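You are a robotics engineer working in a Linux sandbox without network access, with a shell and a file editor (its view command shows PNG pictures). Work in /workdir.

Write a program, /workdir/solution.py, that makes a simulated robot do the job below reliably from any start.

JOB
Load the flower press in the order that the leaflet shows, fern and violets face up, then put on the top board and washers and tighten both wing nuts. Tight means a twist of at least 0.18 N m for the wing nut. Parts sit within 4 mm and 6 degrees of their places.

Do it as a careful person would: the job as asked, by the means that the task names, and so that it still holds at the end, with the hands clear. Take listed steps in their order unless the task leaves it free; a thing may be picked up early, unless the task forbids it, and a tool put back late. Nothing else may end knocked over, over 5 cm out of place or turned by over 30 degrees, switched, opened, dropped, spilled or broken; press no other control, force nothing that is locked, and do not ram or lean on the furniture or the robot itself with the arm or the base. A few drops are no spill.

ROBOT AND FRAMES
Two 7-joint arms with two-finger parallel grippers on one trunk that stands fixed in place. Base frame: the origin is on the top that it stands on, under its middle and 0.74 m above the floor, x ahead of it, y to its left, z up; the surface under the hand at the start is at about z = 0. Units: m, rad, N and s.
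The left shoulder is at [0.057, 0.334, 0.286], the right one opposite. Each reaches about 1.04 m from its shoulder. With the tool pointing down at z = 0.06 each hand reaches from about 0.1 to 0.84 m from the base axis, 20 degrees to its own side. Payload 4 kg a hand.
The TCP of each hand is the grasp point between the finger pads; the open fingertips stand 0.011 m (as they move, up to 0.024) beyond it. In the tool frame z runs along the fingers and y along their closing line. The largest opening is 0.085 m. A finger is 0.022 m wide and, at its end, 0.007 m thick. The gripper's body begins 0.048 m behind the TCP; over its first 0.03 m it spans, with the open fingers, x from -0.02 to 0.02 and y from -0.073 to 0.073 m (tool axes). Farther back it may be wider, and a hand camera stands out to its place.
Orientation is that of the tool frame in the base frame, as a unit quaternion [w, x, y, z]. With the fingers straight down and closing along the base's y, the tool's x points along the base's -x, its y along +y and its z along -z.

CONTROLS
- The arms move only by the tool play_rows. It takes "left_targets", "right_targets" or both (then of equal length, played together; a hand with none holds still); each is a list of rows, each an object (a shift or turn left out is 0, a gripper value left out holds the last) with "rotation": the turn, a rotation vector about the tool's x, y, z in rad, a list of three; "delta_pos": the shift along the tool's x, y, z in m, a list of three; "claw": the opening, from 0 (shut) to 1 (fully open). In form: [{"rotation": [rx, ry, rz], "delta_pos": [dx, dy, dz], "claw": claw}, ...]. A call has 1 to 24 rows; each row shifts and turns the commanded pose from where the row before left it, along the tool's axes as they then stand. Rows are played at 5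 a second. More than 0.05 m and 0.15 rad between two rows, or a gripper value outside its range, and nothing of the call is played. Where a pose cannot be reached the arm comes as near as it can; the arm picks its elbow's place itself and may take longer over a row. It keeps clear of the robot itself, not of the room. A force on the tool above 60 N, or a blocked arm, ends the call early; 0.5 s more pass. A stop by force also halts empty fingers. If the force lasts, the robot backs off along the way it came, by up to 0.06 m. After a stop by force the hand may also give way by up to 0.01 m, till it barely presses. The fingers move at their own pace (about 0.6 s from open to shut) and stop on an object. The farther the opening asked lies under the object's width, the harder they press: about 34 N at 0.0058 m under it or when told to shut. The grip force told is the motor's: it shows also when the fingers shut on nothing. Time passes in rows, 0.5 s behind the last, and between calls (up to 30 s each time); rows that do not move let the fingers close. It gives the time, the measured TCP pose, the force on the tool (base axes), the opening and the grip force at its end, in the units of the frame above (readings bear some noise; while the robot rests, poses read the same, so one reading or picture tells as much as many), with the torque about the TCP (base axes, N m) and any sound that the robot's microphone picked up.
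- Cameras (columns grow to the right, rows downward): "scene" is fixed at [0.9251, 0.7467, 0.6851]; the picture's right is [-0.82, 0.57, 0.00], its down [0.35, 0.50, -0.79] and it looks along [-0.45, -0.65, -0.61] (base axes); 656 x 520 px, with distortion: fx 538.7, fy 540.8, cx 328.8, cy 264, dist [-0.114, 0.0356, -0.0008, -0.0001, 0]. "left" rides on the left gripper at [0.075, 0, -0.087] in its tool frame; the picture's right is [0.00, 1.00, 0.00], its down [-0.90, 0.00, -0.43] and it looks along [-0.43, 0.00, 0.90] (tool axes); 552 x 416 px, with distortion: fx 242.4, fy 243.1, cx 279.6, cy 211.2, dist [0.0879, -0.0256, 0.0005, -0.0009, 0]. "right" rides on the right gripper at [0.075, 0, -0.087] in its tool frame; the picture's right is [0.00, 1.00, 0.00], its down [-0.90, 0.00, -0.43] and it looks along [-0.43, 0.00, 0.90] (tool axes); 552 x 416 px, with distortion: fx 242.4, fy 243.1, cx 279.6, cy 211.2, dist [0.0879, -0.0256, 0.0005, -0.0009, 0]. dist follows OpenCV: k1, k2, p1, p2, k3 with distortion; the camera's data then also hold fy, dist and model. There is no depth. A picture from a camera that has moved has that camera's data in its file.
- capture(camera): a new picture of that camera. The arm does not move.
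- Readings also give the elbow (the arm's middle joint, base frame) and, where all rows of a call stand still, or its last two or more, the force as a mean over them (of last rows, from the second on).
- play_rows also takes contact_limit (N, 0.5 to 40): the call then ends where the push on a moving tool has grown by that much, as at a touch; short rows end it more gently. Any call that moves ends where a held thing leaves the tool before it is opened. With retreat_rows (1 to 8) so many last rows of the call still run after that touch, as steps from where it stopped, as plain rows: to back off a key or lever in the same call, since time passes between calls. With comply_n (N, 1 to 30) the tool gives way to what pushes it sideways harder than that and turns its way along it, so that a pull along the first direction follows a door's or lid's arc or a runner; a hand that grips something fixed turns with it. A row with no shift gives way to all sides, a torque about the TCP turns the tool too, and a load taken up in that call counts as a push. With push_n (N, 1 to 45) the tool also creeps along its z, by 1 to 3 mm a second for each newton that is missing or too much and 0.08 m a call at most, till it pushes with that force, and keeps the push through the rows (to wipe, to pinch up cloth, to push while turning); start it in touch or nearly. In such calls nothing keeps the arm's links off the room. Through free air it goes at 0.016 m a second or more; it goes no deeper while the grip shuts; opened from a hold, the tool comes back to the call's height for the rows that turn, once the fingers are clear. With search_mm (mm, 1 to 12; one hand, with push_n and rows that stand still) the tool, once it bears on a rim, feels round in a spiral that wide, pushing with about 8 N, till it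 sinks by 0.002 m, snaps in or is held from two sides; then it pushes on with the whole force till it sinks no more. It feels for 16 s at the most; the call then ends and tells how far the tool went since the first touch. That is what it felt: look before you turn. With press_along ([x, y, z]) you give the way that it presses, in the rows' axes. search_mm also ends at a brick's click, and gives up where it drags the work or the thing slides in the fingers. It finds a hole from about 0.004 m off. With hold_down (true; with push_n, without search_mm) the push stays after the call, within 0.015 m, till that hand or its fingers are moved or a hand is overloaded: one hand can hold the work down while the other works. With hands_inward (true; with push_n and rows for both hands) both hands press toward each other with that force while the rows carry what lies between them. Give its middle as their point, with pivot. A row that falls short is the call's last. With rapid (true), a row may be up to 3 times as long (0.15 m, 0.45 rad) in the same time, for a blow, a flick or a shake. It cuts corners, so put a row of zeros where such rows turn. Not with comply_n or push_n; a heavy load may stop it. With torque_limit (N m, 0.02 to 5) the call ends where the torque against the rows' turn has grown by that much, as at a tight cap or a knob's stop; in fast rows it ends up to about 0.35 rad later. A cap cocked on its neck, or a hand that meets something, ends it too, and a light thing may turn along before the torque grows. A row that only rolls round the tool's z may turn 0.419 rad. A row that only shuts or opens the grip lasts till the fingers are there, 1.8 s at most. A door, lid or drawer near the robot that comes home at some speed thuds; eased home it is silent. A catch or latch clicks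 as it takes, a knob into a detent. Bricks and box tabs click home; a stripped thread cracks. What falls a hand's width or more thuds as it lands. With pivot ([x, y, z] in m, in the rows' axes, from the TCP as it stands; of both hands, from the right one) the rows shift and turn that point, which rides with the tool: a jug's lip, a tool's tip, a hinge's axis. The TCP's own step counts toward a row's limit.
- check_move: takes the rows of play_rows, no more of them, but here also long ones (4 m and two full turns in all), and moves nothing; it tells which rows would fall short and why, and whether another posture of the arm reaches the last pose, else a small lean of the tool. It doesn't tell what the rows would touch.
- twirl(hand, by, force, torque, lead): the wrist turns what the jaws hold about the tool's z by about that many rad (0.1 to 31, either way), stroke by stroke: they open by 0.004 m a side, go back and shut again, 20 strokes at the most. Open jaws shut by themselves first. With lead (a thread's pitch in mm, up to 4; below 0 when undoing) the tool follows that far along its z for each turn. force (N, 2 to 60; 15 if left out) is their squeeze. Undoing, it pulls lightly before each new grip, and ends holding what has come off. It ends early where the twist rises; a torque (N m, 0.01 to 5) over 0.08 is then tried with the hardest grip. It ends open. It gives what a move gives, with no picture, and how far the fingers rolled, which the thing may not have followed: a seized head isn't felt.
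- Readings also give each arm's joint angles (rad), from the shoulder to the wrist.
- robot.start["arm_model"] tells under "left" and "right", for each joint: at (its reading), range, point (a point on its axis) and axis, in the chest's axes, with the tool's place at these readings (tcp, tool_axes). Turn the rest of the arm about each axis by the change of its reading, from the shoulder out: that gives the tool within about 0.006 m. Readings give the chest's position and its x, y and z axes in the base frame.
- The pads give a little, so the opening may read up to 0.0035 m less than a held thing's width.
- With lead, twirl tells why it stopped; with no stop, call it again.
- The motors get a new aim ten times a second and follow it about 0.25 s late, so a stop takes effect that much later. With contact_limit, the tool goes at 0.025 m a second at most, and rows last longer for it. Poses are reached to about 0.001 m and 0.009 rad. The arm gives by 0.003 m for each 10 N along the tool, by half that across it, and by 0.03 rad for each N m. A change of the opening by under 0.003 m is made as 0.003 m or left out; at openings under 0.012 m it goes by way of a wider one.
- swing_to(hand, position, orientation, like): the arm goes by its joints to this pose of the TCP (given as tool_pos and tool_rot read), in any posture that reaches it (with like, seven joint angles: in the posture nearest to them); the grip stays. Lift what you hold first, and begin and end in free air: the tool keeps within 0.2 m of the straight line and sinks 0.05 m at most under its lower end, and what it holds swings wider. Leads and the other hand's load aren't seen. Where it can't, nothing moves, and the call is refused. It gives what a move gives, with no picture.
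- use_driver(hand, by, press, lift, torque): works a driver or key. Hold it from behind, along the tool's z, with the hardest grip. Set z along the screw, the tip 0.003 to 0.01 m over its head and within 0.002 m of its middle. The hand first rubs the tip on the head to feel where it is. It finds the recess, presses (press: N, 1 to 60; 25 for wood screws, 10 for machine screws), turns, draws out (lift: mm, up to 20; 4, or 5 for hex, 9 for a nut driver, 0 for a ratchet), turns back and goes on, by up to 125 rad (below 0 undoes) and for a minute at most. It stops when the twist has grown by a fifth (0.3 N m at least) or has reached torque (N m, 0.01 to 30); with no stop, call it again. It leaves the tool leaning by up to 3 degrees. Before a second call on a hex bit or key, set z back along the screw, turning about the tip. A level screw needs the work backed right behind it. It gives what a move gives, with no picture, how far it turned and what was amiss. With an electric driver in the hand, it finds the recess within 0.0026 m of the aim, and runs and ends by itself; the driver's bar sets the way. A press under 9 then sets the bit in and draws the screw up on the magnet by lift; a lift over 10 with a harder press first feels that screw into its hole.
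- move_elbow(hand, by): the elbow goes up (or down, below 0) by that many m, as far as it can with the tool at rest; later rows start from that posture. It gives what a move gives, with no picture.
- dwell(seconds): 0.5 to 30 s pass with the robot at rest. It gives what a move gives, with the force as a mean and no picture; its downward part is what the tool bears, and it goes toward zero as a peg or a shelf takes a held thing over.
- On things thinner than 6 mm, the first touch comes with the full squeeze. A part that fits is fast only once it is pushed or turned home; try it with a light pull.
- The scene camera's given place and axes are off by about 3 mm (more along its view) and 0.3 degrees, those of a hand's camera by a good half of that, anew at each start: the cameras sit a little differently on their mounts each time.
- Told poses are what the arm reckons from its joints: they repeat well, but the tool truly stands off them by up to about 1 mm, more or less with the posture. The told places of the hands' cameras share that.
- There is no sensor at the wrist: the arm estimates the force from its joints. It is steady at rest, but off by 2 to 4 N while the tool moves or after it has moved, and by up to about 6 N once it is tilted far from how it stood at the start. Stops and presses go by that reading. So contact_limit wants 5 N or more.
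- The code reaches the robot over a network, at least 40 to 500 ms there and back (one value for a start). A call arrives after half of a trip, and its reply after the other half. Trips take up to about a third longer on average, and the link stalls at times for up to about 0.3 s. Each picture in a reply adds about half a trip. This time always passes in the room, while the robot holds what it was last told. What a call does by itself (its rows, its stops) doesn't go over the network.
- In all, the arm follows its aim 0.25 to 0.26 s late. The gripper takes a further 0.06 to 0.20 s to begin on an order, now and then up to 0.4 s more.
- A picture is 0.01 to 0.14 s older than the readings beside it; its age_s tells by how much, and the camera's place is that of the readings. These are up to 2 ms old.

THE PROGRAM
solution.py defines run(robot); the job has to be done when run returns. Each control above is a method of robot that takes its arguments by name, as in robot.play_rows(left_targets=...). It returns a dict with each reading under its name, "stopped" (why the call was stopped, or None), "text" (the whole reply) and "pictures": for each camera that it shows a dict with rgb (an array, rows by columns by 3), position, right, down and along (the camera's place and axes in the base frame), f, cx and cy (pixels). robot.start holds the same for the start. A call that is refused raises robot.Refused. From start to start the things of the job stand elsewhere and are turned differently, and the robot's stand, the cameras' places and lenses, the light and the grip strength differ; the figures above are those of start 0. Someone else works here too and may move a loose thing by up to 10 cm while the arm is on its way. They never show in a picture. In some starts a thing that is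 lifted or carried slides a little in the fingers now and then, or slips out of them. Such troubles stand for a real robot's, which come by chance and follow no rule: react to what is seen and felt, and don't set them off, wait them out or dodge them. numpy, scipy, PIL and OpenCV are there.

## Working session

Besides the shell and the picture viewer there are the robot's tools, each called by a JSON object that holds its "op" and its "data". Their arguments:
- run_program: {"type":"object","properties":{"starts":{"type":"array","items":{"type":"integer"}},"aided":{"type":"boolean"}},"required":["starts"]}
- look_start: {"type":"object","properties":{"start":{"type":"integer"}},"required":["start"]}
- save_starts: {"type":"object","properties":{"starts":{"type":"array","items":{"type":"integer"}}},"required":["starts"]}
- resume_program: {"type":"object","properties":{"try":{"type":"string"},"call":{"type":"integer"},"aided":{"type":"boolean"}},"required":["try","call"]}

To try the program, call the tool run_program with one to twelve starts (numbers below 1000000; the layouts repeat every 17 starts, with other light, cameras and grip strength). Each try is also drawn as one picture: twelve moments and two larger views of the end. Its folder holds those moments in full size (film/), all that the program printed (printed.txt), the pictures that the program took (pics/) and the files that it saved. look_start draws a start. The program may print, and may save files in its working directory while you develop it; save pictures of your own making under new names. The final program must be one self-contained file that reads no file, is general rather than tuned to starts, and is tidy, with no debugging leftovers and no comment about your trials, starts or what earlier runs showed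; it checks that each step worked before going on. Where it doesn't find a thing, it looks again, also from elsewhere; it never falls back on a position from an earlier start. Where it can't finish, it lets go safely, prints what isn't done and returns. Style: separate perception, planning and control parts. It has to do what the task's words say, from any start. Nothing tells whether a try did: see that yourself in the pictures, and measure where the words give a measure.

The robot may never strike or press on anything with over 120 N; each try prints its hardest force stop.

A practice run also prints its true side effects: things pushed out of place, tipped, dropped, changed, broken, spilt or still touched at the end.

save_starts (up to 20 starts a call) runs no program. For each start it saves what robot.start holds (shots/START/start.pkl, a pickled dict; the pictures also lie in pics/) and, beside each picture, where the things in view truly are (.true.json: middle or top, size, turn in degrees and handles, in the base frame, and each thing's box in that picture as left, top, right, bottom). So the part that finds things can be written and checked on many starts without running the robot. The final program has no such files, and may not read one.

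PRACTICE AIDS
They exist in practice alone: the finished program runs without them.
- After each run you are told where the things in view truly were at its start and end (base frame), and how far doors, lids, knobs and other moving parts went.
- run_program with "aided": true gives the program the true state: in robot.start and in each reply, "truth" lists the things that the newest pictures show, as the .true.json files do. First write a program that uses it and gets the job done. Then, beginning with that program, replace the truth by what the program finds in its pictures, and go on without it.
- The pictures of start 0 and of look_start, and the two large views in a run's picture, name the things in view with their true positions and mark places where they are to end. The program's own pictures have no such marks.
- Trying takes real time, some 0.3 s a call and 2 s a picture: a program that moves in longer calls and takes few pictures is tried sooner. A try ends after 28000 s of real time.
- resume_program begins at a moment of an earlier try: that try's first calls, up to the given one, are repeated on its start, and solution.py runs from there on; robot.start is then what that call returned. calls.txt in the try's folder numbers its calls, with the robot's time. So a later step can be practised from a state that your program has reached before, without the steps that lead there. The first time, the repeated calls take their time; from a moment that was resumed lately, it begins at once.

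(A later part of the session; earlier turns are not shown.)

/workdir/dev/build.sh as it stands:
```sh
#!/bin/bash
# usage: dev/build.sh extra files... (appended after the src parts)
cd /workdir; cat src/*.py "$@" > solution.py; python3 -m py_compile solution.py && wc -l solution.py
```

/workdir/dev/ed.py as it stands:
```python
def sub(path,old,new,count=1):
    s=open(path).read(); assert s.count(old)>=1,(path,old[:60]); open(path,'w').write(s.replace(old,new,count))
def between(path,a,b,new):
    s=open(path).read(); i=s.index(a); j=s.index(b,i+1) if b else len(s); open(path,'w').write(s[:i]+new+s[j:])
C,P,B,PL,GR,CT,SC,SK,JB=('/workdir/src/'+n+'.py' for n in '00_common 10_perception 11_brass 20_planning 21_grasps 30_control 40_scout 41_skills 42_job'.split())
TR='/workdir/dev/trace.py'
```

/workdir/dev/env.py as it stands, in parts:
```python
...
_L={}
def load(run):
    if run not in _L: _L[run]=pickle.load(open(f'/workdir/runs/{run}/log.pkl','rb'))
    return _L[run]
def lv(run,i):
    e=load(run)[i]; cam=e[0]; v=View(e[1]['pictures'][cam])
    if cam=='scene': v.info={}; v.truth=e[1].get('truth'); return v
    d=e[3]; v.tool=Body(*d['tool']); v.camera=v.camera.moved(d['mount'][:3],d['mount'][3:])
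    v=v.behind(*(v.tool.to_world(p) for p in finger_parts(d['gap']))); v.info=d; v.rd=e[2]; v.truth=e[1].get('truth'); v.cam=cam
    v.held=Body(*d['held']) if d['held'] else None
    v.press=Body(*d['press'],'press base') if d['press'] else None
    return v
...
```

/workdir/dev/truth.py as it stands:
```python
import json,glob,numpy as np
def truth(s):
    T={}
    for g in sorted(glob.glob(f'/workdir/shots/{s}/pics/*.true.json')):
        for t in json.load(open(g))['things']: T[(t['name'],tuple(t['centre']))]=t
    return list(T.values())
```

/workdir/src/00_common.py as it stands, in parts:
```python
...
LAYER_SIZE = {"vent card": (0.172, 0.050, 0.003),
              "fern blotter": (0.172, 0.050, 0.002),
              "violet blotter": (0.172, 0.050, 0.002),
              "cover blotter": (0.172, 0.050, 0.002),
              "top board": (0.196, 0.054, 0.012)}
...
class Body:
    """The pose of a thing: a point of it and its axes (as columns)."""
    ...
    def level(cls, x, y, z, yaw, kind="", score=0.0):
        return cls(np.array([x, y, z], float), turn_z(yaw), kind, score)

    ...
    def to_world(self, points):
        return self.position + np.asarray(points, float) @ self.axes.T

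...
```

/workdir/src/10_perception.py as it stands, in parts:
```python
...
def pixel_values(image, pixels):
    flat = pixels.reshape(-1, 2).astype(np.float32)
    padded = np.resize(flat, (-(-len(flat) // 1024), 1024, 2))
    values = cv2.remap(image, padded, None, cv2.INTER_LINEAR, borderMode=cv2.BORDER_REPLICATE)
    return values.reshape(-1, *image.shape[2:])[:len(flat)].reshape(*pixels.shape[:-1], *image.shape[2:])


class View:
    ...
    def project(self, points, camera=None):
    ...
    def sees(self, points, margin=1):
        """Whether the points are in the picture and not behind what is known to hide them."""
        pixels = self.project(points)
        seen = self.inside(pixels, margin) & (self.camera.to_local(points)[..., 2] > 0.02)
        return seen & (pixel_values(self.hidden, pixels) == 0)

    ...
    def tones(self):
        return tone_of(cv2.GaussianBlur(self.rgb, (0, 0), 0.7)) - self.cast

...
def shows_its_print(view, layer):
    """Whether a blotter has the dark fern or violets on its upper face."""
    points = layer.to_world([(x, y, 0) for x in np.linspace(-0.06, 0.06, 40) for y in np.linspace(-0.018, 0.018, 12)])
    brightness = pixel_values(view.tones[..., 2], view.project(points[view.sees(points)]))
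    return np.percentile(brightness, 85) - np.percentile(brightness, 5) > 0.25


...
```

```bash
cd /workdir && cat src/40_scout.py
```

```text
# ======================================================================================
# The job: looking for things
# ======================================================================================

STRAYING = 0.11                         # how far beyond the racks a lost thing is looked for
SURVEY_SPOTS = [np.array([x, y, 0.0]) for x in (0.45, 0.2, 0.7) for y in (0.0, 0.32, -0.32)]


class Scout:
    """Moves the cameras to find things, and keeps the layout up to date."""

    def __init__(self, robot, arms, layout):
        self.robot, self.arms, self.layout = robot, arms, layout
        self.brass = []                 # washers and nuts that still lie about

    def view_of(self, target, distance):
        options = [Option(arm, [viewpoint(target, distance, yaw, pitch)], cost=20 * abs(pitch - 0.3))
                   for arm in self.arms for yaw in ALL_YAWS[::2] for pitch in (0.44, 0.2, -0.1)]
        return begin(ranked(options)).arm.look()

    def overviews(self, near=SURVEY_SPOTS[0]):
        """Yields pictures of the table: the scene camera's, then the hands' from one place after another."""
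        for arm in self.arms:
            arm.park()
        yield View(self.robot.capture(camera="scene")["pictures"]["scene"])
        near = near * [1, 1, 0]
        others = [spot for spot in SURVEY_SPOTS if np.linalg.norm(spot - near) > 0.1]
        for spot in [near, *sorted(others, key=lambda spot: np.linalg.norm(spot - near))]:
            with suppress(NoWay):
                yield self.view_of(spot, 0.40 + 0.5 * self.layout.floor)

    def survey(self):
        """Finds the leaflet, the racks, the press and the layers. Returns the layers' order."""
        layout, order = self.layout, None
        kinds = [kind for kind, count in LAYER_COUNT.items() for _ in range(count)]
        for view in self.overviews():
            if order is None:
                leaflet = find_leaflet(view)
                if leaflet.score > 0.65:
                    layout.leaflet, layout.floor = leaflet, 0.0
                    reading, doubt = read_leaflet(view, leaflet, kinds)
                    order = reading if doubt < 3.5 else None
            self.note_boxes(view)
            if order and layout.press and len(layout.racks) == 2:
                return order
        raise Trouble("the leaflet, the press or a rack is not to be seen")

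    def note_boxes(self, view):
        layout = self.layout
        for rack in find_boxes(view, layout.leaflet, "rack", RACK_SIZE[2], 2, (*LAYER_SIZE, "wood", "dark")):
            if rack.score > 0.68 and all(apart(rack, known) > 0.2 for known in layout.racks):
                layout.racks.append(fit_box([view], rack))
        if layout.press is None:
            for press in find_boxes(view, layout.leaflet, "press base", BASE_SIZE[2], 3):
                if press.score > 0.68 and not self.rack_under(press):
                    layout.press = fit_box([view], press)
                    break
        for kind, count in LAYER_COUNT.items():
            for layer in find_boxes(view, layout.leaflet, kind, RAIL_TOP + LAYER_SIZE[kind][2], count + 2):
                known = [other for other in layout.layers if other.kind == kind]
                if (layer.score > 0.5 and self.rack_under(layer) and len(known) < count
                        and all(apart(layer, other) > 0.04 for other in layout.layers)):
                    layer = fit_box([view], layer)
                    layout.layers += [layer] if layer.score > 0.4 else []
        for rack in layout.racks:
            if sum(rack.to_local(layer.position)[0] for layer in layout.layers if self.rack_under(layer) is rack) < 0:
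                rack.axes = rack.axes @ turn_z(np.pi)

    def rack_under(self, thing):
        return next((rack for rack in self.layout.racks
                     if (np.abs(rack.to_local(thing.position)[:2]) < np.array(RACK_SIZE[:2]) / 2).all()), None)

    def calibrate(self, arm):
        """Learns how a hand's camera sits, by looking at the press from two opposite sides."""
        for _ in range(3):
            press = self.layout.press
            lookouts = [press_lookout(press, press.yaw + turned) for turned in (0, np.pi)] + cross_lookouts(press)[:2]
            option = begin(ranked([Option(arm, [a, b], cost=30 * np.cos(a[3] - b[3]))
                                   for a, b in itertools.permutations(lookouts, 2)]))
            views = [arm.look()]
            arm.travel(option.free[1])
            views.append(arm.look())
            found = [recognise_box([view], self.layout.leaflet, press, LYING + [0, 0, 0.005, 0, 0, 0]) for view in views]
            if all(found) and apart(*found) < 0.012:
                guess = Body.level(*found[1].position[:2], BASE_SIZE[2], found[1].yaw, press.kind)
                arm.mount = fit_mount(views, guess)
                self.layout.press = fit_box(views, guess)
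                return
            self.search_press()
        raise Trouble("the press base is not to be seen from close by")

    def search_press(self):
        layout = self.layout
        for view in self.overviews(layout.press.position):
            found = find_boxes(view, layout.leaflet, "press base", BASE_SIZE[2], 3, map(material_of, layout.stack))
            found = [press for press in found if press.score > 0.55 and apart(press, layout.press) < 0.15]
            if found:
                layout.press = Body.level(*found[0].position, layout.press.yaw + wrap(found[0].yaw - layout.press.yaw, np.pi),
                                          "press base")
                return
        raise Trouble("the press is not to be seen")

    def measure_press(self, view):
        """Updates the press's place from a view from above. Returns whether the view was good for that."""
        layout, before = self.layout, self.layout.press
        closed = "top board" in layout.stack

        def fitted(guess):
            layout.press = Body.level(*guess.position, before.yaw + wrap(guess.yaw - before.yaw, np.pi), before.kind)
            covered = ([layout.space_of("wing nut", end) for end in (0, 1)] if closed
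                       else [corners_of(layout.top_of_press)] * bool(layout.stack))
            guess = Body(layout.press.position, layout.press.axes, "closed press" if closed else before.kind)
            press = fit_box([view.behind(*covered)], guess, LYING + [0, 0, 0.0005, 0, 0, 0], 0.006)
            layout.press = Body.level(*press.position[:2], BASE_SIZE[2], press.yaw, before.kind, press.score)
            return press.score > 0.6

        if fitted(before):
            return apart(layout.press, before) < 0.004 or fitted(layout.press)
        nearby = find_boxes(view, layout.leaflet, before.kind, BASE_SIZE[2], 2, map(material_of, layout.stack))
        if not any(apart(guess, before) < 0.14 and fitted(guess) for guess in nearby):
            layout.press = before
        return False

    def view_press(self):
        press = self.layout.press
        return begin(ranked([Option(arm, [press_lookout(press, press.yaw + turned)], gap=0.07)
                             for arm in self.arms for turned in (0, np.pi)])).arm.look()

    def locate_press(self):
        """Measures the press with an empty hand's camera. Returns the last view."""
        for _ in range(4):
            before, view = self.layout.press, self.view_press()
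            if self.measure_press(view):
                return view
            if self.layout.press is before:
                self.search_press()
        raise Trouble("the press is not to be seen from close by")

    def note_stacked(self, view, kind):
        """Adds a layer of this kind to the stack if the view shows it lying flat on top. Returns whether it does."""
        layout, press = self.layout, self.layout.press
        layout.stack.append(kind)
        check = has_its_colour if kind == "top board" else lies_at
        if self.measure_press(view) and check(view, layout.top_of_press):
            return True
        layout.stack.pop()
        layout.press = press
        return False

    def pinpoint_stud(self, view, end, has_washer):
        """Corrects the closed press's place by a close view of one stud, or of the washer on it."""
        layout = self.layout
        guess = stud = layout.seat("stud", STUD_TOP, end)
        if has_washer:
            guess = layout.seat("washer", layout.stack_top, end)
            patch = Patch(view.behind(corners_of(stud)), middle_of(guess))
        else:
            patch = Patch(view, middle_of(stud), steel_evidence)
        found = refine_brass([patch], guess, np.array([0.001, 0.001, 0, 0, 0, 0]))
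        if found.score > 0.4 and apart(found, guess) < 0.0025:
            layout.press.position = layout.press.position + found.position - guess.position
        return found

    def search_layer(self, kind, near):
        """Yields places where a layer of this kind may lie, other than the known ones."""
        layout = self.layout
        tried = [layer for layer in layout.layers if layer.kind == kind]
        for view in self.overviews(near):
            found = [box for top in (0.01, 0.045) for box in find_boxes(view, layout.leaflet, kind, top, 5)]
            for layer in sorted(found, key=lambda layer: -layer.score):
                offsets = [np.cross(other.position - view.eye, unit(layer.position - view.eye)) for other in tried]
                if (layer.score > 0.45 and layout.overhang(layer.position) < STRAYING
                        and all(np.linalg.norm(offset) > 0.02 for offset in offsets)):
                    tried.append(layer)
                    yield layer

    def examine_layer(self, guess):
        """Measures a layer that may lie anyhow, from two places."""
        options = []
        for yaw in guess.yaw + ALL_YAWS[::3]:
            middle, aside = viewpoint(guess.position + 0.05 * heading(yaw), 0.28, yaw, 0.2), heading(yaw + np.pi / 2)
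            options += [Option(arm, [shifted(middle, side * aside) for side in (0.05, -0.05)], gap=MAX_GAP)
                        for arm in self.arms]
        option = begin(ranked(options))
        views = [option.arm.look()]
        option.arm.travel(option.free[1])
        layer = find_fallen(views + [option.arm.look()], self.layout.leaflet, guess)
        if layer is None:
            raise NotThere(f"no {guess.kind} lies where one was expected")
        return layer

    def brass_spots(self, view, height=0.012):
        """Leads to the loose brass parts that a view shows on the table, on the racks and on the top board."""
        layout, board = self.layout, self.layout.top_of_press
        grounds = ("table", "rack", *LAYER_SIZE)
        view = view.behind(*layout.fitted_spaces())
        spots = [spot for spot in find_brass(view.behind(corners_of(board)), layout.leaflet, height, grounds)
                 if layout.overhang(spot.position) < STRAYING * (spot.score > 0.65) + 0.01]
        if view.tool:
            spots += [spot for spot in find_brass(view, layout.leaflet, layout.stack_top + 0.005, (*grounds, "wood"))
                      if box_distance(spot.position, board, [0.1, 0.032, 0.02]) < 0]
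        return spots

    def note_brass(self, view, dismissed=()):
        """Adds what this view shows to the leads, but for places that are known or have been looked at."""
        self.brass += [spot for spot in self.brass_spots(view)
                       if spot.score > 0.4 and all(apart(spot, known) > 0.02 for known in [*self.brass, *dismissed])]

    def survey_racks(self):
        """Measures the emptied racks from close by and notes the brass parts on and round them."""
        for index, rack in enumerate(self.layout.racks):
            with suppress(NoWay):
                view = self.view_of(rack.to_world([-0.05, 0, 0]), 0.36)
                rack = fit_box([view], rack, reach=0.02)
                if rack.score > 0.4:
                    self.layout.racks[index] = rack
                self.note_brass(view)

    def search_brass(self, kind, near):
        """Yields places where a washer or a wing nut may lie: those on the press first, then the likeliest."""
        def rank(spot):
            on_press = spot.position[2] > BASE_SIZE[2]
            return (spot.kind != kind) - 2 * on_press - spot.score + np.linalg.norm(spot.position - near)

        tried = []
        for view in itertools.chain([None], self.overviews(near)):
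            if view:
                self.note_brass(view, tried)
            for spot in sorted(self.brass, key=rank):
                if spot in self.brass and spot not in tried and (spot.kind == kind or isinstance(spot, Lead)):
                    tried.append(spot)
                    yield spot
```

```bash
cd /workdir && cat src/41_skills.py src/42_job.py
```

```text
# ======================================================================================
# The job: taking things and putting them on the press
# ======================================================================================

HOVER = 0.005                           # between the studs' tips and what is about to go over them
PROBES = [(0, 0), (0, 0), (1.3, 0), (-1.3, 0), (0, 1.1), (0, -1.1), (2.5, 0), (-2.5, 0)]    # mm, in tool axes


def aligned(a, b, angle):
    return np.abs([wrap(a[3] - b[3]), a[4] - b[4], a[5] - b[5]]).max() < angle


class Hands:
    """The skills: each one looks before it acts and raises Trouble when it does not work out."""

    def __init__(self, arms, layout, scout):
        self.arms, self.layout, self.scout = arms, layout, scout

    def lift(self, arm, thing, grasp):
        arm.close_on(grasp)
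        arm.hold(thing, grasp.pinch)
        arm.go(raised(arm.command, 0.02), raised(arm.command, max(0.05, TRAVEL_HEIGHT - arm.command[2])))

    def take_layer(self, layer):
        """Takes the layer that is thought to lie there. Returns the arm, or None if the layer is on the stack."""
        layout, examined = self.layout, False
        plain = layer in layout.layers
        for _ in range(5):
            layout.layers[:] = [other for other in layout.layers if other is not layer]
            if not plain and not examined:
                layer, examined = self.scout.examine_layer(layer), True
                if layout.note_if_seated(layer):
                    return None
            options = [Option(arm, [raised(grasp.pose, 0.085)], [grasp.pose], grasp.cost, grasp.opening)
                       for grasp in layer_grasps(layer, layout) for arm in self.arms]
            arm = begin(ranked(options)).arm
            view = arm.look()
            seen = recognise_box([view], layout.leaflet, layer, LYING + [0, 0, 0.004, 0, 0, 0])
            if examined and seen is None:
                raise NotThere(f"the {layer.kind} is not where it was")
            layer, plain = seen or layer, seen and seen.score > 0.8
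            if not (plain or examined):
                continue
            if layer.kind in ("fern blotter", "violet blotter") and not shows_its_print(view, layer):
                raise Trouble(f"the {layer.kind} lies face down")
            for grasp in sorted(layer_grasps(layer, layout), key=lambda grasp: grasp.cost):
                if (aligned(grasp.pose, arm.command, 0.15) and np.linalg.norm((grasp.pose - arm.command)[:2]) < 0.025
                        and arm.planner(grasp.opening).allows(grasp.pose, at_work=True)):
                    self.lift(arm, layer, grasp)
                    return arm
        raise Trouble(f"the {layer.kind} cannot be taken as it lies")

    def first_looks(self, spot):
        looks = [np.array([*(middle_of(spot) + 0.015 * UP), yaw, pitch, 0])
                 for yaw in ALL_YAWS for pitch in (0, 0.35, -0.35, 0.7)]
        return [Option(arm, pair, cost=40 * abs(look[4]) + 2 * rank, gap=0.065)
                for look in looks for arm in self.arms for rank, pair in enumerate(look_pairs(look))]

    def take_brass(self, spot, kind):
        """Takes the washer or nut that is thought to lie there. Returns the arm, or None if it is on a stud."""
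        part, options = spot, self.first_looks(spot)
        for looks in range(7):
            option = begin(ranked(options))
            arm, part = option.arm, self.measure_brass(option.arm, part, option.free[1])
            if part.kind != kind:
                raise NotThere(f"this is no {kind}")
            if self.layout.note_if_seated(part):
                self.scout.brass.remove(part)
                return None
            options, at_hand = [], []
            for grasp in brass_grasps(part, self.layout):
                work, pairs = [grasp.pose, raised(grasp.pose, 0.03)], look_pairs(grasp.pose)
                options += [Option(hand, pair, work, grasp.cost + 2 * rank, 0.065)
                            for hand in self.arms for rank, pair in enumerate(pairs)]
                if aligned(grasp.pose, arm.command, 0.2) and np.linalg.norm((pairs[0][1] - arm.command)[:3]) < 0.03:
                    at_hand.append(Option(arm, [], work, grasp.cost - 15 * (1 + looks), grasp.opening, grasp))
            best = next(ranked(options + at_hand), None)
            if best in at_hand:
                self.scout.brass.remove(part)
                if kind == "washer" and abs(part.position[2] - PEG_COLLAR) < 0.004:
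                    self.layout.pegs.append(part.position + 0.004 * UP)
                self.lift(arm, part, best.detail)
                return arm
            if best is None:
                self.sweep_free(part)
                options = self.first_looks(part)
        raise Trouble(f"the {kind} cannot be taken as it lies")

    def sweep_free(self, part):
        """Pushes a part that the fingers cannot get at to where they can."""
        option = begin(ranked([Option(arm, [raised(start, 0.06)], [start, end, raised(end, 0.07)], cost, SWEEP_GAP)
                               for cost, start, end in sweeps(part, self.layout) for arm in self.arms]))
        start, end = option.work[:2]
        option.arm.sweep(start, end)
        part.position = part.position + 0.7 * (end - start)[:3]

    def measure_brass(self, arm, guess, second_pose):
        """Looks at a brass part from here and from a second pose, and notes what it is and how it lies."""
        known = self.scout.brass
        known.remove(guess)
        expected = middle_of(guess)
        views = [arm.look()]
        spots = [spot for spot in self.scout.brass_spots(views[0], min(expected[2], BASE_SIZE[2]))
                 if spot.score > 0.2 and apart(spot, guess) < 0.13 and all(apart(spot, part) > 0.012 for part in known)]
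        if spots:
            found = middle_of(min(spots, key=lambda spot: apart(spot, guess)))
            follow = shifted(second_pose, found - expected)
            if np.linalg.norm(found - expected) > 0.012 and arm.planner().allows(follow):
                second_pose = follow
            arm.go(second_pose)
            views = [view.behind(*self.layout.fitted_spaces()) for view in (views[0], arm.look())]
            part = self.layout.settled(fit_brass(views, found), views[1].eye)
            if part.score > 0.6:
                known.append(part)
                return part
        raise NotThere("no brass part lies where one was expected")

    def hand_over(self, giver):
        """Passes a nut that is held by its foot to the other hand, which takes it by its wing tips. Returns that arm."""
        taker, hold, options = giver.other, tip_hold(giver.held), []
        for cost, pose in meeting_poses(giver.side):
            taking = next(ranked([Option(taker, [backed(pose, 0.07)], [pose], gap=NUT_SPAN + 0.014)]), None)
            if taking:
                offered = pose_for(giver.held, hold.carried_by(tool_frame(pose)))
                options.append(Option(giver, [offered, backed(offered, 0.07)], cost=cost, detail=taking))
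        begin(iter([begin(ranked(options)).detail]), together=True)
        self.watch_held(giver)
        nut = giver.held.carried_by(giver.frame)
        taker.take_over(pose_for(hold, nut), NUT_SPAN)
        taker.hold(nut, WING_TIP_HEIGHT)
        giver.let_go(0.008)
        giver.go(backed(giver.command, 0.07))
        return taker

    def watch_held(self, arm):
        """Looks at what the hand holds and follows a slide. Returns the view, and how far the thing had slid."""
        view, before = arm.look(), arm.held
        guess = before.carried_by(view.tool)
        if before.kind in LAYER_SIZE:
            thing = fit_box([view], guess, HELD)
            found = thing.score > 0.45
        else:
            washers = [corners_of(self.layout.seat("washer", self.layout.stack_top, end)) for end in (0, 1)]
            thing = follow_brass(view.behind(*washers * (before.kind == "wing nut")), guess)
            found = thing.score > 0.5
        if not found:
            raise BadGrip(f"the {before.kind} does not sit in the fingers as it should")
        arm.held = thing.seen_from(view.tool)
        return view.behind(corners_of(thing)), np.linalg.norm(corners_of(thing) - corners_of(guess), axis=1).max()

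    def pose_over(self, arm, underside, end, turned):
        return pose_for(arm.held, self.layout.seat(arm.held.kind, underside, end, turned))

    def carry_to_press(self, arm, final_height, end):
        """Measures the press and brings what the hand holds above it. Returns the turn that it will go on with."""
        for _ in range(3):
            press, options = self.layout.press, []
            for turned in np.pi / 2 * np.arange(4):
                hover, down = (self.pose_over(arm, height, end, turned) for height in (STUD_TOP + HOVER, final_height))
                if abs(wrap(hover[3] - press.yaw, np.pi)) < np.pi / 4:
                    outward = end is not None and heading(hover[3]) @ (hover[:3] - press.position) < 0
                    lookouts = cross_lookouts(press) if end is None else [press_lookout(press, hover[3])]
                    options += [Option(arm, [lookout, raised(hover, 0.025)], [hover, down],
                                       10 * outward + 6 * (rank > 1), detail=turned) for rank, lookout in enumerate(lookouts)]
            turned = begin(ranked(options)).detail
            if self.scout.measure_press(self.watch_held(arm)[0]):
                arm.travel(self.pose_over(arm, STUD_TOP + HOVER + 0.025, end, turned))
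                return turned
            if self.layout.press is press:
                break
        raise Trouble("the press is not where it was")

    def thread_on(self, arm, final_height, end, turned):
        """Lowers what the hand holds over the studs, aiming anew and feeling round if it misses, and lets go."""
        is_brass = end is not None
        for attempt, probe in enumerate(PROBES):
            arm.go(self.pose_over(arm, STUD_TOP + HOVER, end, turned))
            self.watch_held(arm)
            aside = arm.frame.axes @ [*probe, 0] / 1000
            arm.settle(shifted(self.pose_over(arm, STUD_TOP + HOVER, end, turned), aside))
            goal = shifted(self.pose_over(arm, final_height, end, turned), aside)
            if arm.lower(goal, step=0.003) > 0.002 and is_brass and arm.lower(goal, step=0.003) > 0.005 and attempt > 1:
                arm.feel_round()
            short = arm.pose[2] - goal[2]
            if self.has_gone_on(arm, short):
                arm.let_go()
                arm.go(raised(arm.command, 0.03), raised(arm.command, TRAVEL_HEIGHT - arm.command[2]))
                return
            if is_brass and short > 0.003:
                arm.note_miss()
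            arm.rise(0.016 if short < 0.005 else HOVER)
        raise Trouble(f"the {arm.held.kind} does not go over the studs")

    def has_gone_on(self, arm, short):
        """Whether the held thing is over the studs, now that the hand is this much short of its goal."""
        if arm.held.kind in LAYER_SIZE:
            return short < 0.005
        view, slide = self.watch_held(arm)
        if arm.held.kind == "washer":
            return slide < 0.004 and short < 0.005
        return slide < 0.004 and (short < 0.002 or short < 0.007 and stud_in_bore(view, arm.held.carried_by(view.tool)))

    def release_height(self, arm):
        """As low over the stack as the underside of a held thing gets without the fingertips touching."""
        overhang = fingertip_depth(arm.gap) - corners_of(arm.held)[:, 2].max()
        return self.layout.stack_top + 0.001 + (0.0 if arm.held.kind == "top board" else max(overhang, 0.0))

    def place_layer(self, arm):
        turned = self.carry_to_press(arm, self.release_height(arm), None)
        self.thread_on(arm, self.release_height(arm), None, turned)

    def place_brass(self, arm, end):
        is_nut = arm.held.kind == "wing nut"
        final_height = STUD_TOP - FREE_RUN - 0.002 if is_nut else self.release_height(arm)
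        turned = self.carry_to_press(arm, final_height, end)
        self.scout.pinpoint_stud(self.watch_held(arm)[0], end, is_nut)
        self.thread_on(arm, final_height, end, turned)

    def seen_on_stud(self, views, kind, end):
        """The washer or the nut on a stud, if these views show it there; else None."""
        layout = self.layout
        if kind == "washer":
            guesses = [layout.seat(kind, layout.stack_top, end)]
        else:
            guesses = [layout.seat(kind, height, end, turned) for turned in ALL_YAWS[:12]
                       for height in (STUD_TOP - FREE_RUN - 0.001, layout.stack_top + WASHER_THICKNESS)]
        patches = [Patch(view, middle_of(guesses[0])) for view in views]
        guess = max(guesses, key=lambda guess: sum(patch.support(guess) for patch in patches))
        part = refine_brass(patches, guess, np.array([0.002, 0.002, 0.002, 0, 0, 0.2 * (kind != "washer")]))
        wings = part.to_world([[(side * out, 0, up) for out, up in (WING_OUTLINE[2:5] * 0.9)] for side in (1, -1)])
        has_wings = kind == "washer" or patches[0].evidence_at(wings).mean(axis=1).min() > -0.2
        return part if part.score > 0.45 and has_wings and apart(part, guess) < 0.006 else None

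    def put_aside(self, arm):
        """Sets what the hand holds down on a rack; a nut upright, or so that the next grasp can do that."""
        with suppress(BadGrip):
            self.watch_held(arm)
        others = [part.position for part in self.scout.brass]
        ways = (nut_set_downs(arm.held, arm.gap, self.layout, others) if arm.held.kind == "wing nut"
                else flat_set_downs(arm.held, self.layout, others))
        self.set_down(arm, begin(ranked([Option(arm, [raised(pose, 0.06)], [pose], cost) for cost, pose in ways])).work[0])

    def set_down(self, arm, pose):
        arm.go(raised(pose, 0.02))
        arm.lower(raised(pose, -0.001), step=0.002)
        thing = arm.held.carried_by(arm.frame)
        (self.layout.layers if thing.kind in LAYER_SIZE else self.scout.brass).append(thing)
        arm.let_go()
        arm.go(raised(arm.command, 0.03), raised(arm.command, 0.07))

    def steady_press(self, holder, end):
        """Sets the fingers close on both sides of the top board, at the far end from this stud, so it cannot turn."""
        layout = self.layout
        for _ in range(3):
            stud = studs_of(layout.press)[end]
            options = [Option(holder, [press_lookout(layout.press, grasp.pose[3])], [raised(grasp.pose, 0.05), grasp.pose],
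                              grasp.cost, grasp.opening, index)
                       for index, grasp in enumerate(holding_grasps(layout, stud))]
            sweep = turning_sweep(holder.other.side, stud)
            options = [option for option in ranked(options)
                       if next(ranked([Option(holder, [], option.work[1:], gap=option.gap)], keep_off=sweep), None)]
            index = begin(iter(options)).detail
            if self.scout.measure_press(holder.look()):
                grasp = holding_grasps(layout, studs_of(layout.press)[end])[index]
                holder.travel(raised(grasp.pose, 0.05))
                holder.straddle(grasp)
                holder.set_gap(grasp.width + 0.005)
                return
        raise Trouble("the press does not stay in its place")

    def measure_nut_on_stud(self, worker, end):
        above = studs_of(self.layout.press)[end] + 0.02 * UP
        options = [Option(worker, pair, cost=6 * rank, gap=0.06) for yaw in ALL_YAWS[::2]
                   for rank, pair in enumerate(look_pairs(np.array([*above, yaw, 0, 0])))]
        second_pose = begin(ranked(options, together=True), together=True).free[1]
        views = [worker.look()]
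        worker.go(second_pose)
        nut = self.seen_on_stud(views + [worker.look()], "wing nut", end)
        if nut is None:
            raise NotThere("the wing nut is not on its stud")
        return nut

    def tighten_nut(self, worker, end):
        nut = self.measure_nut_on_stud(worker, end)
        strokes = nut_strokes(nut, self.layout.stack_top + WASHER_THICKNESS, worker.side)
        option = begin(ranked([Option(worker, [raised(first, 0.04)], stroke, cost, NUT_GAP, first)
                               for cost, first, stroke in strokes], together=True), together=True)
        worker.straddle(Grasp(option.detail, 2 * HUB_RADIUS, NUT_GAP))
        worker.turn_tight(option.detail[3] - option.work[-1][3] - FEELING_TURN)
        worker.let_go()
        worker.rise(0.06)


# ======================================================================================
# The job: its steps in order
# ======================================================================================

ATTEMPTS = 7


class Job:
    def __init__(self, robot):
        self.layout = Layout(floor=LEAFLET_LENGTH * np.cos(LEAFLET_LEAN) + 0.01)
        readings = dict(robot.start)
        self.arms = [Arm(robot, name, readings, self.layout) for name in SIDES]
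        self.arms[0].other, self.arms[1].other = self.arms[::-1]
        self.scout = Scout(robot, self.arms, self.layout)
        self.hands = Hands(self.arms, self.layout, self.scout)
        self.order = None

    def prepare(self, again):
        for arm in self.arms:
            if not again:
                arm.rise(HIGH_TRAVEL - arm.command[2])
        self.order = self.order or self.scout.survey()
        for arm in self.arms:
            if not arm.mount.any():
                self.scout.calibrate(arm)

    def busy_arm(self):
        return min(self.arms, key=lambda arm: arm.parked)

    def take(self, places, take_at):
        for place in places:
            with suppress(NotThere, NoWay):
                return take_at(place)
        raise Trouble("the next part is nowhere to be seen or out of reach")

    def load_layer(self, again, kind):
        layout, scout, busy = self.layout, self.scout, self.busy_arm()
        known = sorted((layer for layer in layout.layers if layer.kind == kind),
                       key=lambda layer: np.linalg.norm(layer.position - shoulder(busy.side)))
        others = scout.search_layer(kind, busy.command[:3])
        lost = again and len(known) + layout.stack.count(kind) < LAYER_COUNT[kind]
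        if again and scout.note_stacked(scout.view_press() if lost else scout.locate_press(), kind):
            return
        places = itertools.chain(others, known) if lost else itertools.chain(known, others)
        arm = self.take(places, self.hands.take_layer)
        if arm:
            self.hands.place_layer(arm)
            if not scout.note_stacked(arm.look(), kind):
                raise Trouble(f"the {kind} does not lie flat on the stack")

    def take_upright(self, kind, near):
        """Takes a washer, or a wing nut so that it can be held upright. Returns the arm, or None if it is on a stud."""
        hands = self.hands
        for _ in range(4):
            arm = self.take(self.scout.search_brass(kind, near), lambda spot: hands.take_brass(spot, kind))
            if arm and kind == "wing nut" and by_its_foot(arm.held):
                arm = hands.hand_over(arm)
            if arm is None or kind == "washer" or abs(upright_pitch(arm.held)) < 0.4:
                return arm
            hands.put_aside(arm)
            near = self.scout.brass[-1].position
        raise Trouble("the wing nut does not stand up")

    def put_on_stud(self, again, kind):
        layout, hands, near = self.layout, self.hands, self.busy_arm().command[:3]
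        if again:
            view = self.scout.locate_press()
            landed = [(kind, end) for end in layout.free_ends(kind) if hands.seen_on_stud([view], kind, end)]
            layout.fitted += landed
            if landed:
                return
            self.scout.note_brass(view)
        arm = self.take_upright(kind, near)
        if arm:
            studs = studs_of(layout.press)
            end = min(layout.free_ends(kind), key=lambda end: np.linalg.norm(studs[end] - shoulder(arm.side)))
            hands.place_brass(arm, end)
            if not hands.seen_on_stud([arm.look()], kind, end):
                raise Trouble(f"the {kind} is not on its stud")
            layout.fitted.append((kind, end))

    def tighten(self, again, end):
        layout, hands = self.layout, self.hands
        if again and not hands.seen_on_stud([self.scout.locate_press()], "wing nut", end):
            layout.fitted[:] = [fitted for fitted in layout.fitted if fitted != ("wing nut", end)]
            self.put_on_both("wing nut")
        studs = studs_of(layout.press)
        worker = max(self.arms, key=lambda arm: (studs[end] - studs[1 - end]) @ unit(shoulder(arm.side) - studs[end]))
        hands.steady_press(worker.other, end)
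        hands.tighten_nut(worker, end)
        nut = hands.measure_nut_on_stud(worker, end)
        worker.park()
        worker.other.let_go()
        worker.other.rise(0.08)
        if nut.position[2] > layout.stack_top + WASHER_THICKNESS + 0.004:
            raise Trouble("the wing nut has stuck above its washer")

    def recover(self):
        """Empties the hands and lifts them clear."""
        for arm in sorted(self.arms, key=lambda arm: -arm.command[2]):
            if not arm.held and arm.reading("finger_force") > 5:
                arm.let_go()
            arm.get_clear()
        for arm in self.arms:
            if arm.held:
                self.hands.put_aside(arm)

    def persist(self, step, *arguments):
        """Does a step, and after a trouble does it again from empty hands."""
        for attempt in range(ATTEMPTS):
            try:
                self.recover()
                return step(attempt > 0, *arguments)
            except (Trouble, ValueError, cv2.error) as trouble:
                print(f"Trouble: {trouble}.")
        raise Trouble(f"a step failed {ATTEMPTS} times")

    def load_layers(self):
        for kind in self.order:
            self.persist(self.load_layer, kind)

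    def put_on_both(self, kind):
        while self.layout.free_ends(kind):
            self.persist(self.put_on_stud, kind)

    def tighten_both(self):
        for end in (0, 1):
            self.persist(self.tighten, end)

    def leave(self):
        with suppress(Trouble):
            self.recover()
        for arm in self.arms:
            with suppress(Trouble):
                arm.park()

    def do(self):
        stages = [("finding the things", lambda: self.persist(self.prepare)),
                  ("loading the layers and the top board", self.load_layers),
                  ("finding the washers and the wing nuts", self.scout.survey_racks),
                  ("putting on the washers", lambda: self.put_on_both("washer")),
                  ("putting on the wing nuts", lambda: self.put_on_both("wing nut")),
                  ("tightening the wing nuts", self.tighten_both)]
        try:
            while stages:
                stages[0][1]()
                stages.pop(0)
            print("Done: the press is loaded and both wing nuts are tight.")
        except Trouble as trouble:
            print(f"Giving up, as {trouble}. Not done: {', '.join(name for name, _ in stages)}.")
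        finally:
            self.leave()


def run(robot):
    Job(robot).do()
```

```bash
cd /workdir && ls runs | tr '\n' ' ' && cat > dev/chk1.py <<'E'
exec(open('/workdir/dev/env.py').read())
import os
for run in sorted(os.listdir('/workdir/runs')):
    if not run[:3] in ('022','023','024','025') or not os.path.exists(f'/workdir/runs/{run}/log.pkl'): continue
    L=load(run); out=[]
    for i,e in enumerate(L):
        if e[0]=='scene' or e[3]['held'] or not e[1].get('truth'): continue
        tool=e[3]['tool'][0]
        for t in e[1]['truth']:
            if t['name'] in LAYER_SIZE and t['name']!='top board' and np.linalg.norm((np.array(t['centre'])-tool)[:2])<0.03 and tool[2]<0.125 and t['centre'][2]<0.02:
                v=lv(run,i); b=Body.level(*t['centre'][:2],t['centre'][2]+0.001,np.radians(t['yaw']),t['name'])
                points = b.to_world([(x, y, 0) for x in np.linspace(-0.06, 0.06, 40) for y in np.linspace(-0.018, 0.018, 12)])
                br = pixel_values(v.tones[..., 2], v.project(points[v.sees(points)]))
                out.append(f"{t['name'][:5]}:{np.percentile(br,85)-np.percentile(br,5):.2f}")
    print(run,' '.join(out)); _L.clear()
E
timeout 500 python3 dev/chk1.py
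```

```text
002_start1 003_start0 005_start0 006_start0 007_start0 008_start0 009_start0 010_start13 010_start15 010_start2 010_start5 010_start8 010_start9 011_start0 011_start3 011_start5 011_start8 012_start0 012_start3 012_start5 012_start8 013_start0 013_start3 013_start5 013_start8 014_start0 014_start3 014_start5 014_start8 015_start2 015_start3 015_start8 015_start9 016_start0 016_start10 016_start2 016_start3 017_start5 018_start5 019_start5 020_start0 020_start3 020_start4 020_start9 021_start3 021_start4 022_start0 022_start3 022_start4 022_start8 023_start0 023_start3 023_start8 023_start9 024_start8 025_start3 025_start5 025_start8 025_start9 026_start8 027_start8 028_start8 022_start0 
022_start3 
022_start4 
022_start8 
023_start0 
023_start3 
023_start8 
023_start9 
024_start8 
025_start3 vent :0.19 fern :0.75 cover:0.38 vent :0.45 viole:0.81 cover:0.12 vent :0.29
025_start5 vent :0.50 fern :0.68
025_start8 vent :0.27 fern :0.88 cover:0.08 vent :0.49 viole:0.85 cover:0.38 vent :0.20
025_start9 vent :0.30 fern :0.82 cover:0.34 vent :0.35 viole:0.93 cover:0.41 vent :0.20
```

```bash
cd /workdir && python3 - <<'E'
exec(open('/workdir/dev/ed.py').read())
sub(P,"np.percentile(brightness, 5) > 0.25","np.percentile(brightness, 5) > 0.45")
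E
dev/build.sh dev/trace.py
```

```text
2517 solution.py
```

{"op": "run_program", "data": {"starts": [1,4,6,7], "aided": true}}

```text
start 1: the program ran to its end; ended at 493 s after 369 calls; force stops 0; side effects: flower nut1 is still touched; picture: runs/029_start1/film.png
truly, at the start (base frame, m): press base middle [0.45, -0.02, 0.032], turned 90.0 degrees; vent card middle [0.581, -0.289, 0.016], turned 86.0 degrees; fern blotter middle [0.416, 0.221, 0.015], turned 87.0 degrees; cover blotter middle [0.417, -0.278, 0.015], turned 86.0 degrees; vent card middle [0.335, -0.272, 0.016], turned 86.0 degrees; violet blotter middle [0.499, -0.283, 0.015], turned 86.0 degrees; cover blotter middle [0.58, 0.212, 0.015], turned 87.0 degrees; vent card middle [0.498, 0.216, 0.016], turned 87.0 degrees; top board middle [0.334, 0.226, 0.02], turned 87.0 degrees; washer middle [0.409, -0.412, 0.015], turned 86.0 degrees; washer middle [0.425, 0.355, 0.015], turned 87.0 degrees; wing nut middle [0.489, -0.417, 0.016], turned 176.0 degrees; wing nut middle [0.35, 0.444, 0.007], turned -145.0 degrees; left sheet rack middle [0.456, -0.307, 0.009], turned 86.0 degrees; right sheet rack middle [0.458, 0.245, 0.009], turned 87.0 degrees; flower press leaflet middle [0.17, -0.02, 0.133], turned 90.0 degrees
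truly, at the end (base frame, m): press base middle [0.45, -0.02, 0.032], turned 90.0 degrees; vent card middle [0.45, -0.019, 0.035], turned 90.0 degrees; fern blotter middle [0.45, -0.019, 0.024], turned 90.0 degrees; cover blotter middle [0.45, -0.019, 0.032], turned 90.0 degrees; vent card middle [0.45, -0.02, 0.021], turned -91.0 degrees; violet blotter middle [0.45, -0.019, 0.031], turned 90.0 degrees; cover blotter middle [0.451, -0.02, 0.026], turned 90.0 degrees; vent card middle [0.45, -0.019, 0.028], turned 90.0 degrees; top board middle [0.45, -0.02, 0.042], turned 90.0 degrees; washer middle [0.45, -0.092, 0.049], turned 157.0 degrees; washer middle [0.45, 0.052, 0.061], turned -19.0 degrees; wing nut middle [0.449, -0.092, 0.066], turned 179.0 degrees; wing nut middle [0.322, -0.606, 0.339], turned 28.0 degrees; flower press leaflet middle [0.17, -0.02, 0.133], turned 90.0 degrees; left sheet rack middle [0.456, -0.307, 0.009], turned 86.0 degrees; right sheet rack middle [0.458, 0.245, 0.009], turned 87.0 degrees
Trouble: no arm can get there.
Trouble: no arm can get there.
Trouble: no arm can get there.
Trouble: no arm can get there.
Trouble: no arm can get there.
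Trouble: no arm can get there.
Trouble: no arm can get there.
Giving up, as a step failed 7 times. Not done: putting on the wing nuts, tightening the wing nuts.
robot time 493.4 cpu 30 pics 78

start 4: the program ran to its end; ended at 425 s after 342 calls; force stops 0; side effects: flower nut0 is still touched; picture: runs/029_start4/film.png
truly, at the start (base frame, m): press base middle [0.45, -0.02, 0.032], turned 90.0 degrees; vent card middle [0.608, -0.248, 0.016], turned 94.0 degrees; fern blotter middle [0.418, 0.235, 0.015], turned 83.0 degrees; cover blotter middle [0.444, -0.26, 0.015], turned 94.0 degrees; vent card middle [0.362, -0.266, 0.016], turned 94.0 degrees; violet blotter middle [0.526, -0.254, 0.015], turned 94.0 degrees; cover blotter middle [0.581, 0.216, 0.015], turned 83.0 degrees; vent card middle [0.499, 0.226, 0.016], turned 83.0 degrees; top board middle [0.336, 0.245, 0.02], turned 83.0 degrees; washer middle [0.455, -0.394, 0.015], turned 94.0 degrees; washer middle [0.434, 0.368, 0.015], turned 83.0 degrees; wing nut middle [0.525, -0.402, 0.013], turned -34.0 degrees; wing nut middle [0.514, 0.359, 0.016], turned 173.0 degrees; right sheet rack middle [0.462, 0.256, 0.009], turned 83.0 degrees; left sheet rack middle [0.487, -0.283, 0.009], turned 94.0 degrees; flower press leaflet middle [0.169, -0.026, 0.133], turned 89.0 degrees
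truly, at the end (base frame, m): press base middle [0.45, -0.02, 0.032], turned 90.0 degrees; vent card middle [0.451, -0.021, 0.035], turned 90.0 degrees; fern blotter middle [0.45, -0.02, 0.024], turned 90.0 degrees; cover blotter middle [0.45, -0.02, 0.032], turned 90.0 degrees; vent card middle [0.451, -0.019, 0.021], turned -90.0 degrees; violet blotter middle [0.451, -0.021, 0.031], turned 90.0 degrees; cover blotter middle [0.45, -0.02, 0.026], turned 90.0 degrees; vent card middle [0.449, -0.02, 0.028], turned 90.0 degrees; top board middle [0.449, -0.02, 0.042], turned -90.0 degrees; washer middle [0.45, -0.092, 0.049], turned 157.0 degrees; washer middle [0.45, 0.051, 0.049], turned -9.0 degrees; wing nut middle [0.324, 0.604, 0.342], turned 147.0 degrees; wing nut middle [0.514, 0.359, 0.016], turned 173.0 degrees; flower press leaflet middle [0.169, -0.026, 0.133], turned 89.0 degrees; right sheet rack middle [0.462, 0.256, 0.009], turned 83.0 degrees; seedling tray middle [0.38, 0.81, 0.194], turned -90.0 degrees
Trouble: no arm can get there.
Trouble: no arm can get there.
Trouble: no arm can get there.
Trouble: no arm can get there.
Trouble: no arm can get there.
Trouble: no arm can get there.
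Trouble: no arm can get there.
Giving up, as a step failed 7 times. Not done: putting on the wing nuts, tightening the wing nuts.
robot time 424.8 cpu 28 pics 72

start 6: the program ran to its end; ended at 615 s after 411 calls; force stops 0; side effects: none; picture: runs/029_start6/film.png
truly, at the start (base frame, m): press base middle [0.445, 0.021, 0.032], turned 45.0 degrees; vent card middle [0.402, -0.246, 0.016], turned 47.0 degrees; fern blotter middle [0.61, 0.213, 0.015], turned 50.0 degrees; cover blotter middle [0.281, -0.135, 0.015], turned 47.0 degrees; vent card middle [0.221, -0.08, 0.016], turned 47.0 degrees; violet blotter middle [0.342, -0.191, 0.015], turned 47.0 degrees; cover blotter middle [0.737, 0.108, 0.015], turned 50.0 degrees; vent card middle [0.674, 0.16, 0.016], turned 50.0 degrees; top board middle [0.547, 0.265, 0.02], turned 50.0 degrees; washer middle [0.191, -0.235, 0.015], turned 47.0 degrees; washer middle [0.696, 0.315, 0.015], turned 50.0 degrees; wing nut middle [0.246, -0.264, 0.013], turned 42.0 degrees; wing nut middle [0.758, 0.264, 0.016], turned 140.0 degrees; flower press leaflet middle [0.253, 0.224, 0.133], turned 47.0 degrees; left sheet rack middle [0.294, -0.182, 0.009], turned 47.0 degrees; right sheet rack middle [0.658, 0.206, 0.009], turned 50.0 degrees
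truly, at the end (base frame, m): press base middle [0.446, 0.021, 0.032], turned 45.0 degrees; vent card middle [0.402, -0.246, 0.016], turned 47.0 degrees; fern blotter middle [0.447, 0.021, 0.024], turned 45.0 degrees; cover blotter middle [0.446, 0.021, 0.026], turned 45.0 degrees; vent card middle [0.446, 0.021, 0.021], turned 45.0 degrees; violet blotter middle [0.446, 0.021, 0.031], turned 45.0 degrees; cover blotter middle [0.748, 0.1, 0.015], turned 50.0 degrees; vent card middle [0.446, 0.021, 0.028], turned 45.0 degrees; top board middle [0.548, 0.263, 0.02], turned 51.0 degrees; washer middle [0.191, -0.235, 0.015], turned 47.0 degrees; washer middle [0.698, 0.314, 0.015], turned 51.0 degrees; wing nut middle [0.247, -0.262, 0.013], turned 42.0 degrees; wing nut middle [0.76, 0.264, 0.016], turned 141.0 degrees
Trouble: the fingers did not shut on it squarely.
Trouble: the next part is nowhere to be seen or out of reach.
Trouble: the next part is nowhere to be seen or out of reach.
Trouble: the next part is nowhere to be seen or out of reach.
Trouble: the next part is nowhere to be seen or out of reach.
Trouble: the next part is nowhere to be seen or out of reach.
Trouble: the next part is nowhere to be seen or out of reach.
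Giving up, as a step failed 7 times. Not done: loading the layers and the top board, finding the washers and the wing nuts, putting on the washers, putting on the wing nuts, tightening the wing nuts.
robot time 614.5 cpu 41 pics 106

start 7: the program ran to its end; ended at 1027 s after 699 calls; force stops 0; side effects: none; picture: runs/029_start7/film.png
truly, at the start (base frame, m): press base middle [0.445, 0.021, 0.032], turned 45.0 degrees; vent card middle [0.376, -0.244, 0.016], turned 47.0 degrees; fern blotter middle [0.595, 0.201, 0.015], turned 46.0 degrees; cover blotter middle [0.256, -0.132, 0.015], turned 47.0 degrees; vent card middle [0.196, -0.076, 0.016], turned 47.0 degrees; violet blotter middle [0.316, -0.188, 0.015], turned 47.0 degrees; cover blotter middle [0.713, 0.087, 0.015], turned 46.0 degrees; vent card middle [0.654, 0.144, 0.016], turned 46.0 degrees; top board middle [0.536, 0.258, 0.02], turned 46.0 degrees; washer middle [0.165, -0.231, 0.015], turned 47.0 degrees; washer middle [0.689, 0.296, 0.015], turned 46.0 degrees; wing nut middle [0.223, -0.286, 0.016], turned 137.0 degrees; wing nut middle [0.731, 0.371, 0.007], turned 141.0 degrees; flower press leaflet middle [0.273, 0.241, 0.133], turned 40.0 degrees; right sheet rack middle [0.642, 0.191, 0.009], turned 46.0 degrees; left sheet rack middle [0.268, -0.179, 0.009], turned 47.0 degrees
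truly, at the end (base frame, m): press base middle [0.446, 0.021, 0.032], turned 43.0 degrees; vent card middle [0.446, 0.021, 0.028], turned 43.0 degrees; fern blotter middle [0.445, 0.021, 0.024], turned -137.0 degrees; cover blotter middle [0.445, 0.02, 0.026], turned -137.0 degrees; vent card middle [0.446, 0.022, 0.022], turned 42.0 degrees; violet blotter middle [0.446, 0.021, 0.031], turned 42.0 degrees; cover blotter middle [0.446, 0.021, 0.033], turned 42.0 degrees; vent card middle [0.445, 0.02, 0.035], turned 43.0 degrees; top board middle [0.446, 0.021, 0.043], turned 44.0 degrees; washer middle [0.499, 0.07, 0.05], turned 21.0 degrees; washer middle [0.393, -0.028, 0.05], turned 154.0 degrees; wing nut middle [0.499, 0.07, 0.066], turned 132.0 degrees; wing nut middle [0.393, -0.028, 0.06], turned 164.0 degrees
Trouble: the cover blotter does not sit in the fingers as it should.
Trouble: the cover blotter slipped out of the left hand.
Trouble: the fingers did not shut on it squarely.
Trouble: the fingers did not shut on it squarely.
Trouble: the violet blotter does not lie flat on the stack.
Trouble: the top board slipped out of the left hand.
Trouble: the left arm was stopped: it fell short.
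Trouble: the left arm was stopped: it fell short.
Trouble: the left arm was stopped: it fell short.
Trouble: the right arm finds no free way.
Trouble: the right arm finds no free way.
Trouble: the right arm finds no free way.
Trouble: the right arm finds no free way.
Trouble: the right arm finds no free way.
Trouble: the right arm finds no free way.
Trouble: the right arm finds no free way.
Giving up, as a step failed 7 times. Not done: tightening the wing nuts.
robot time 1026.9 cpu 39 pics 139
```

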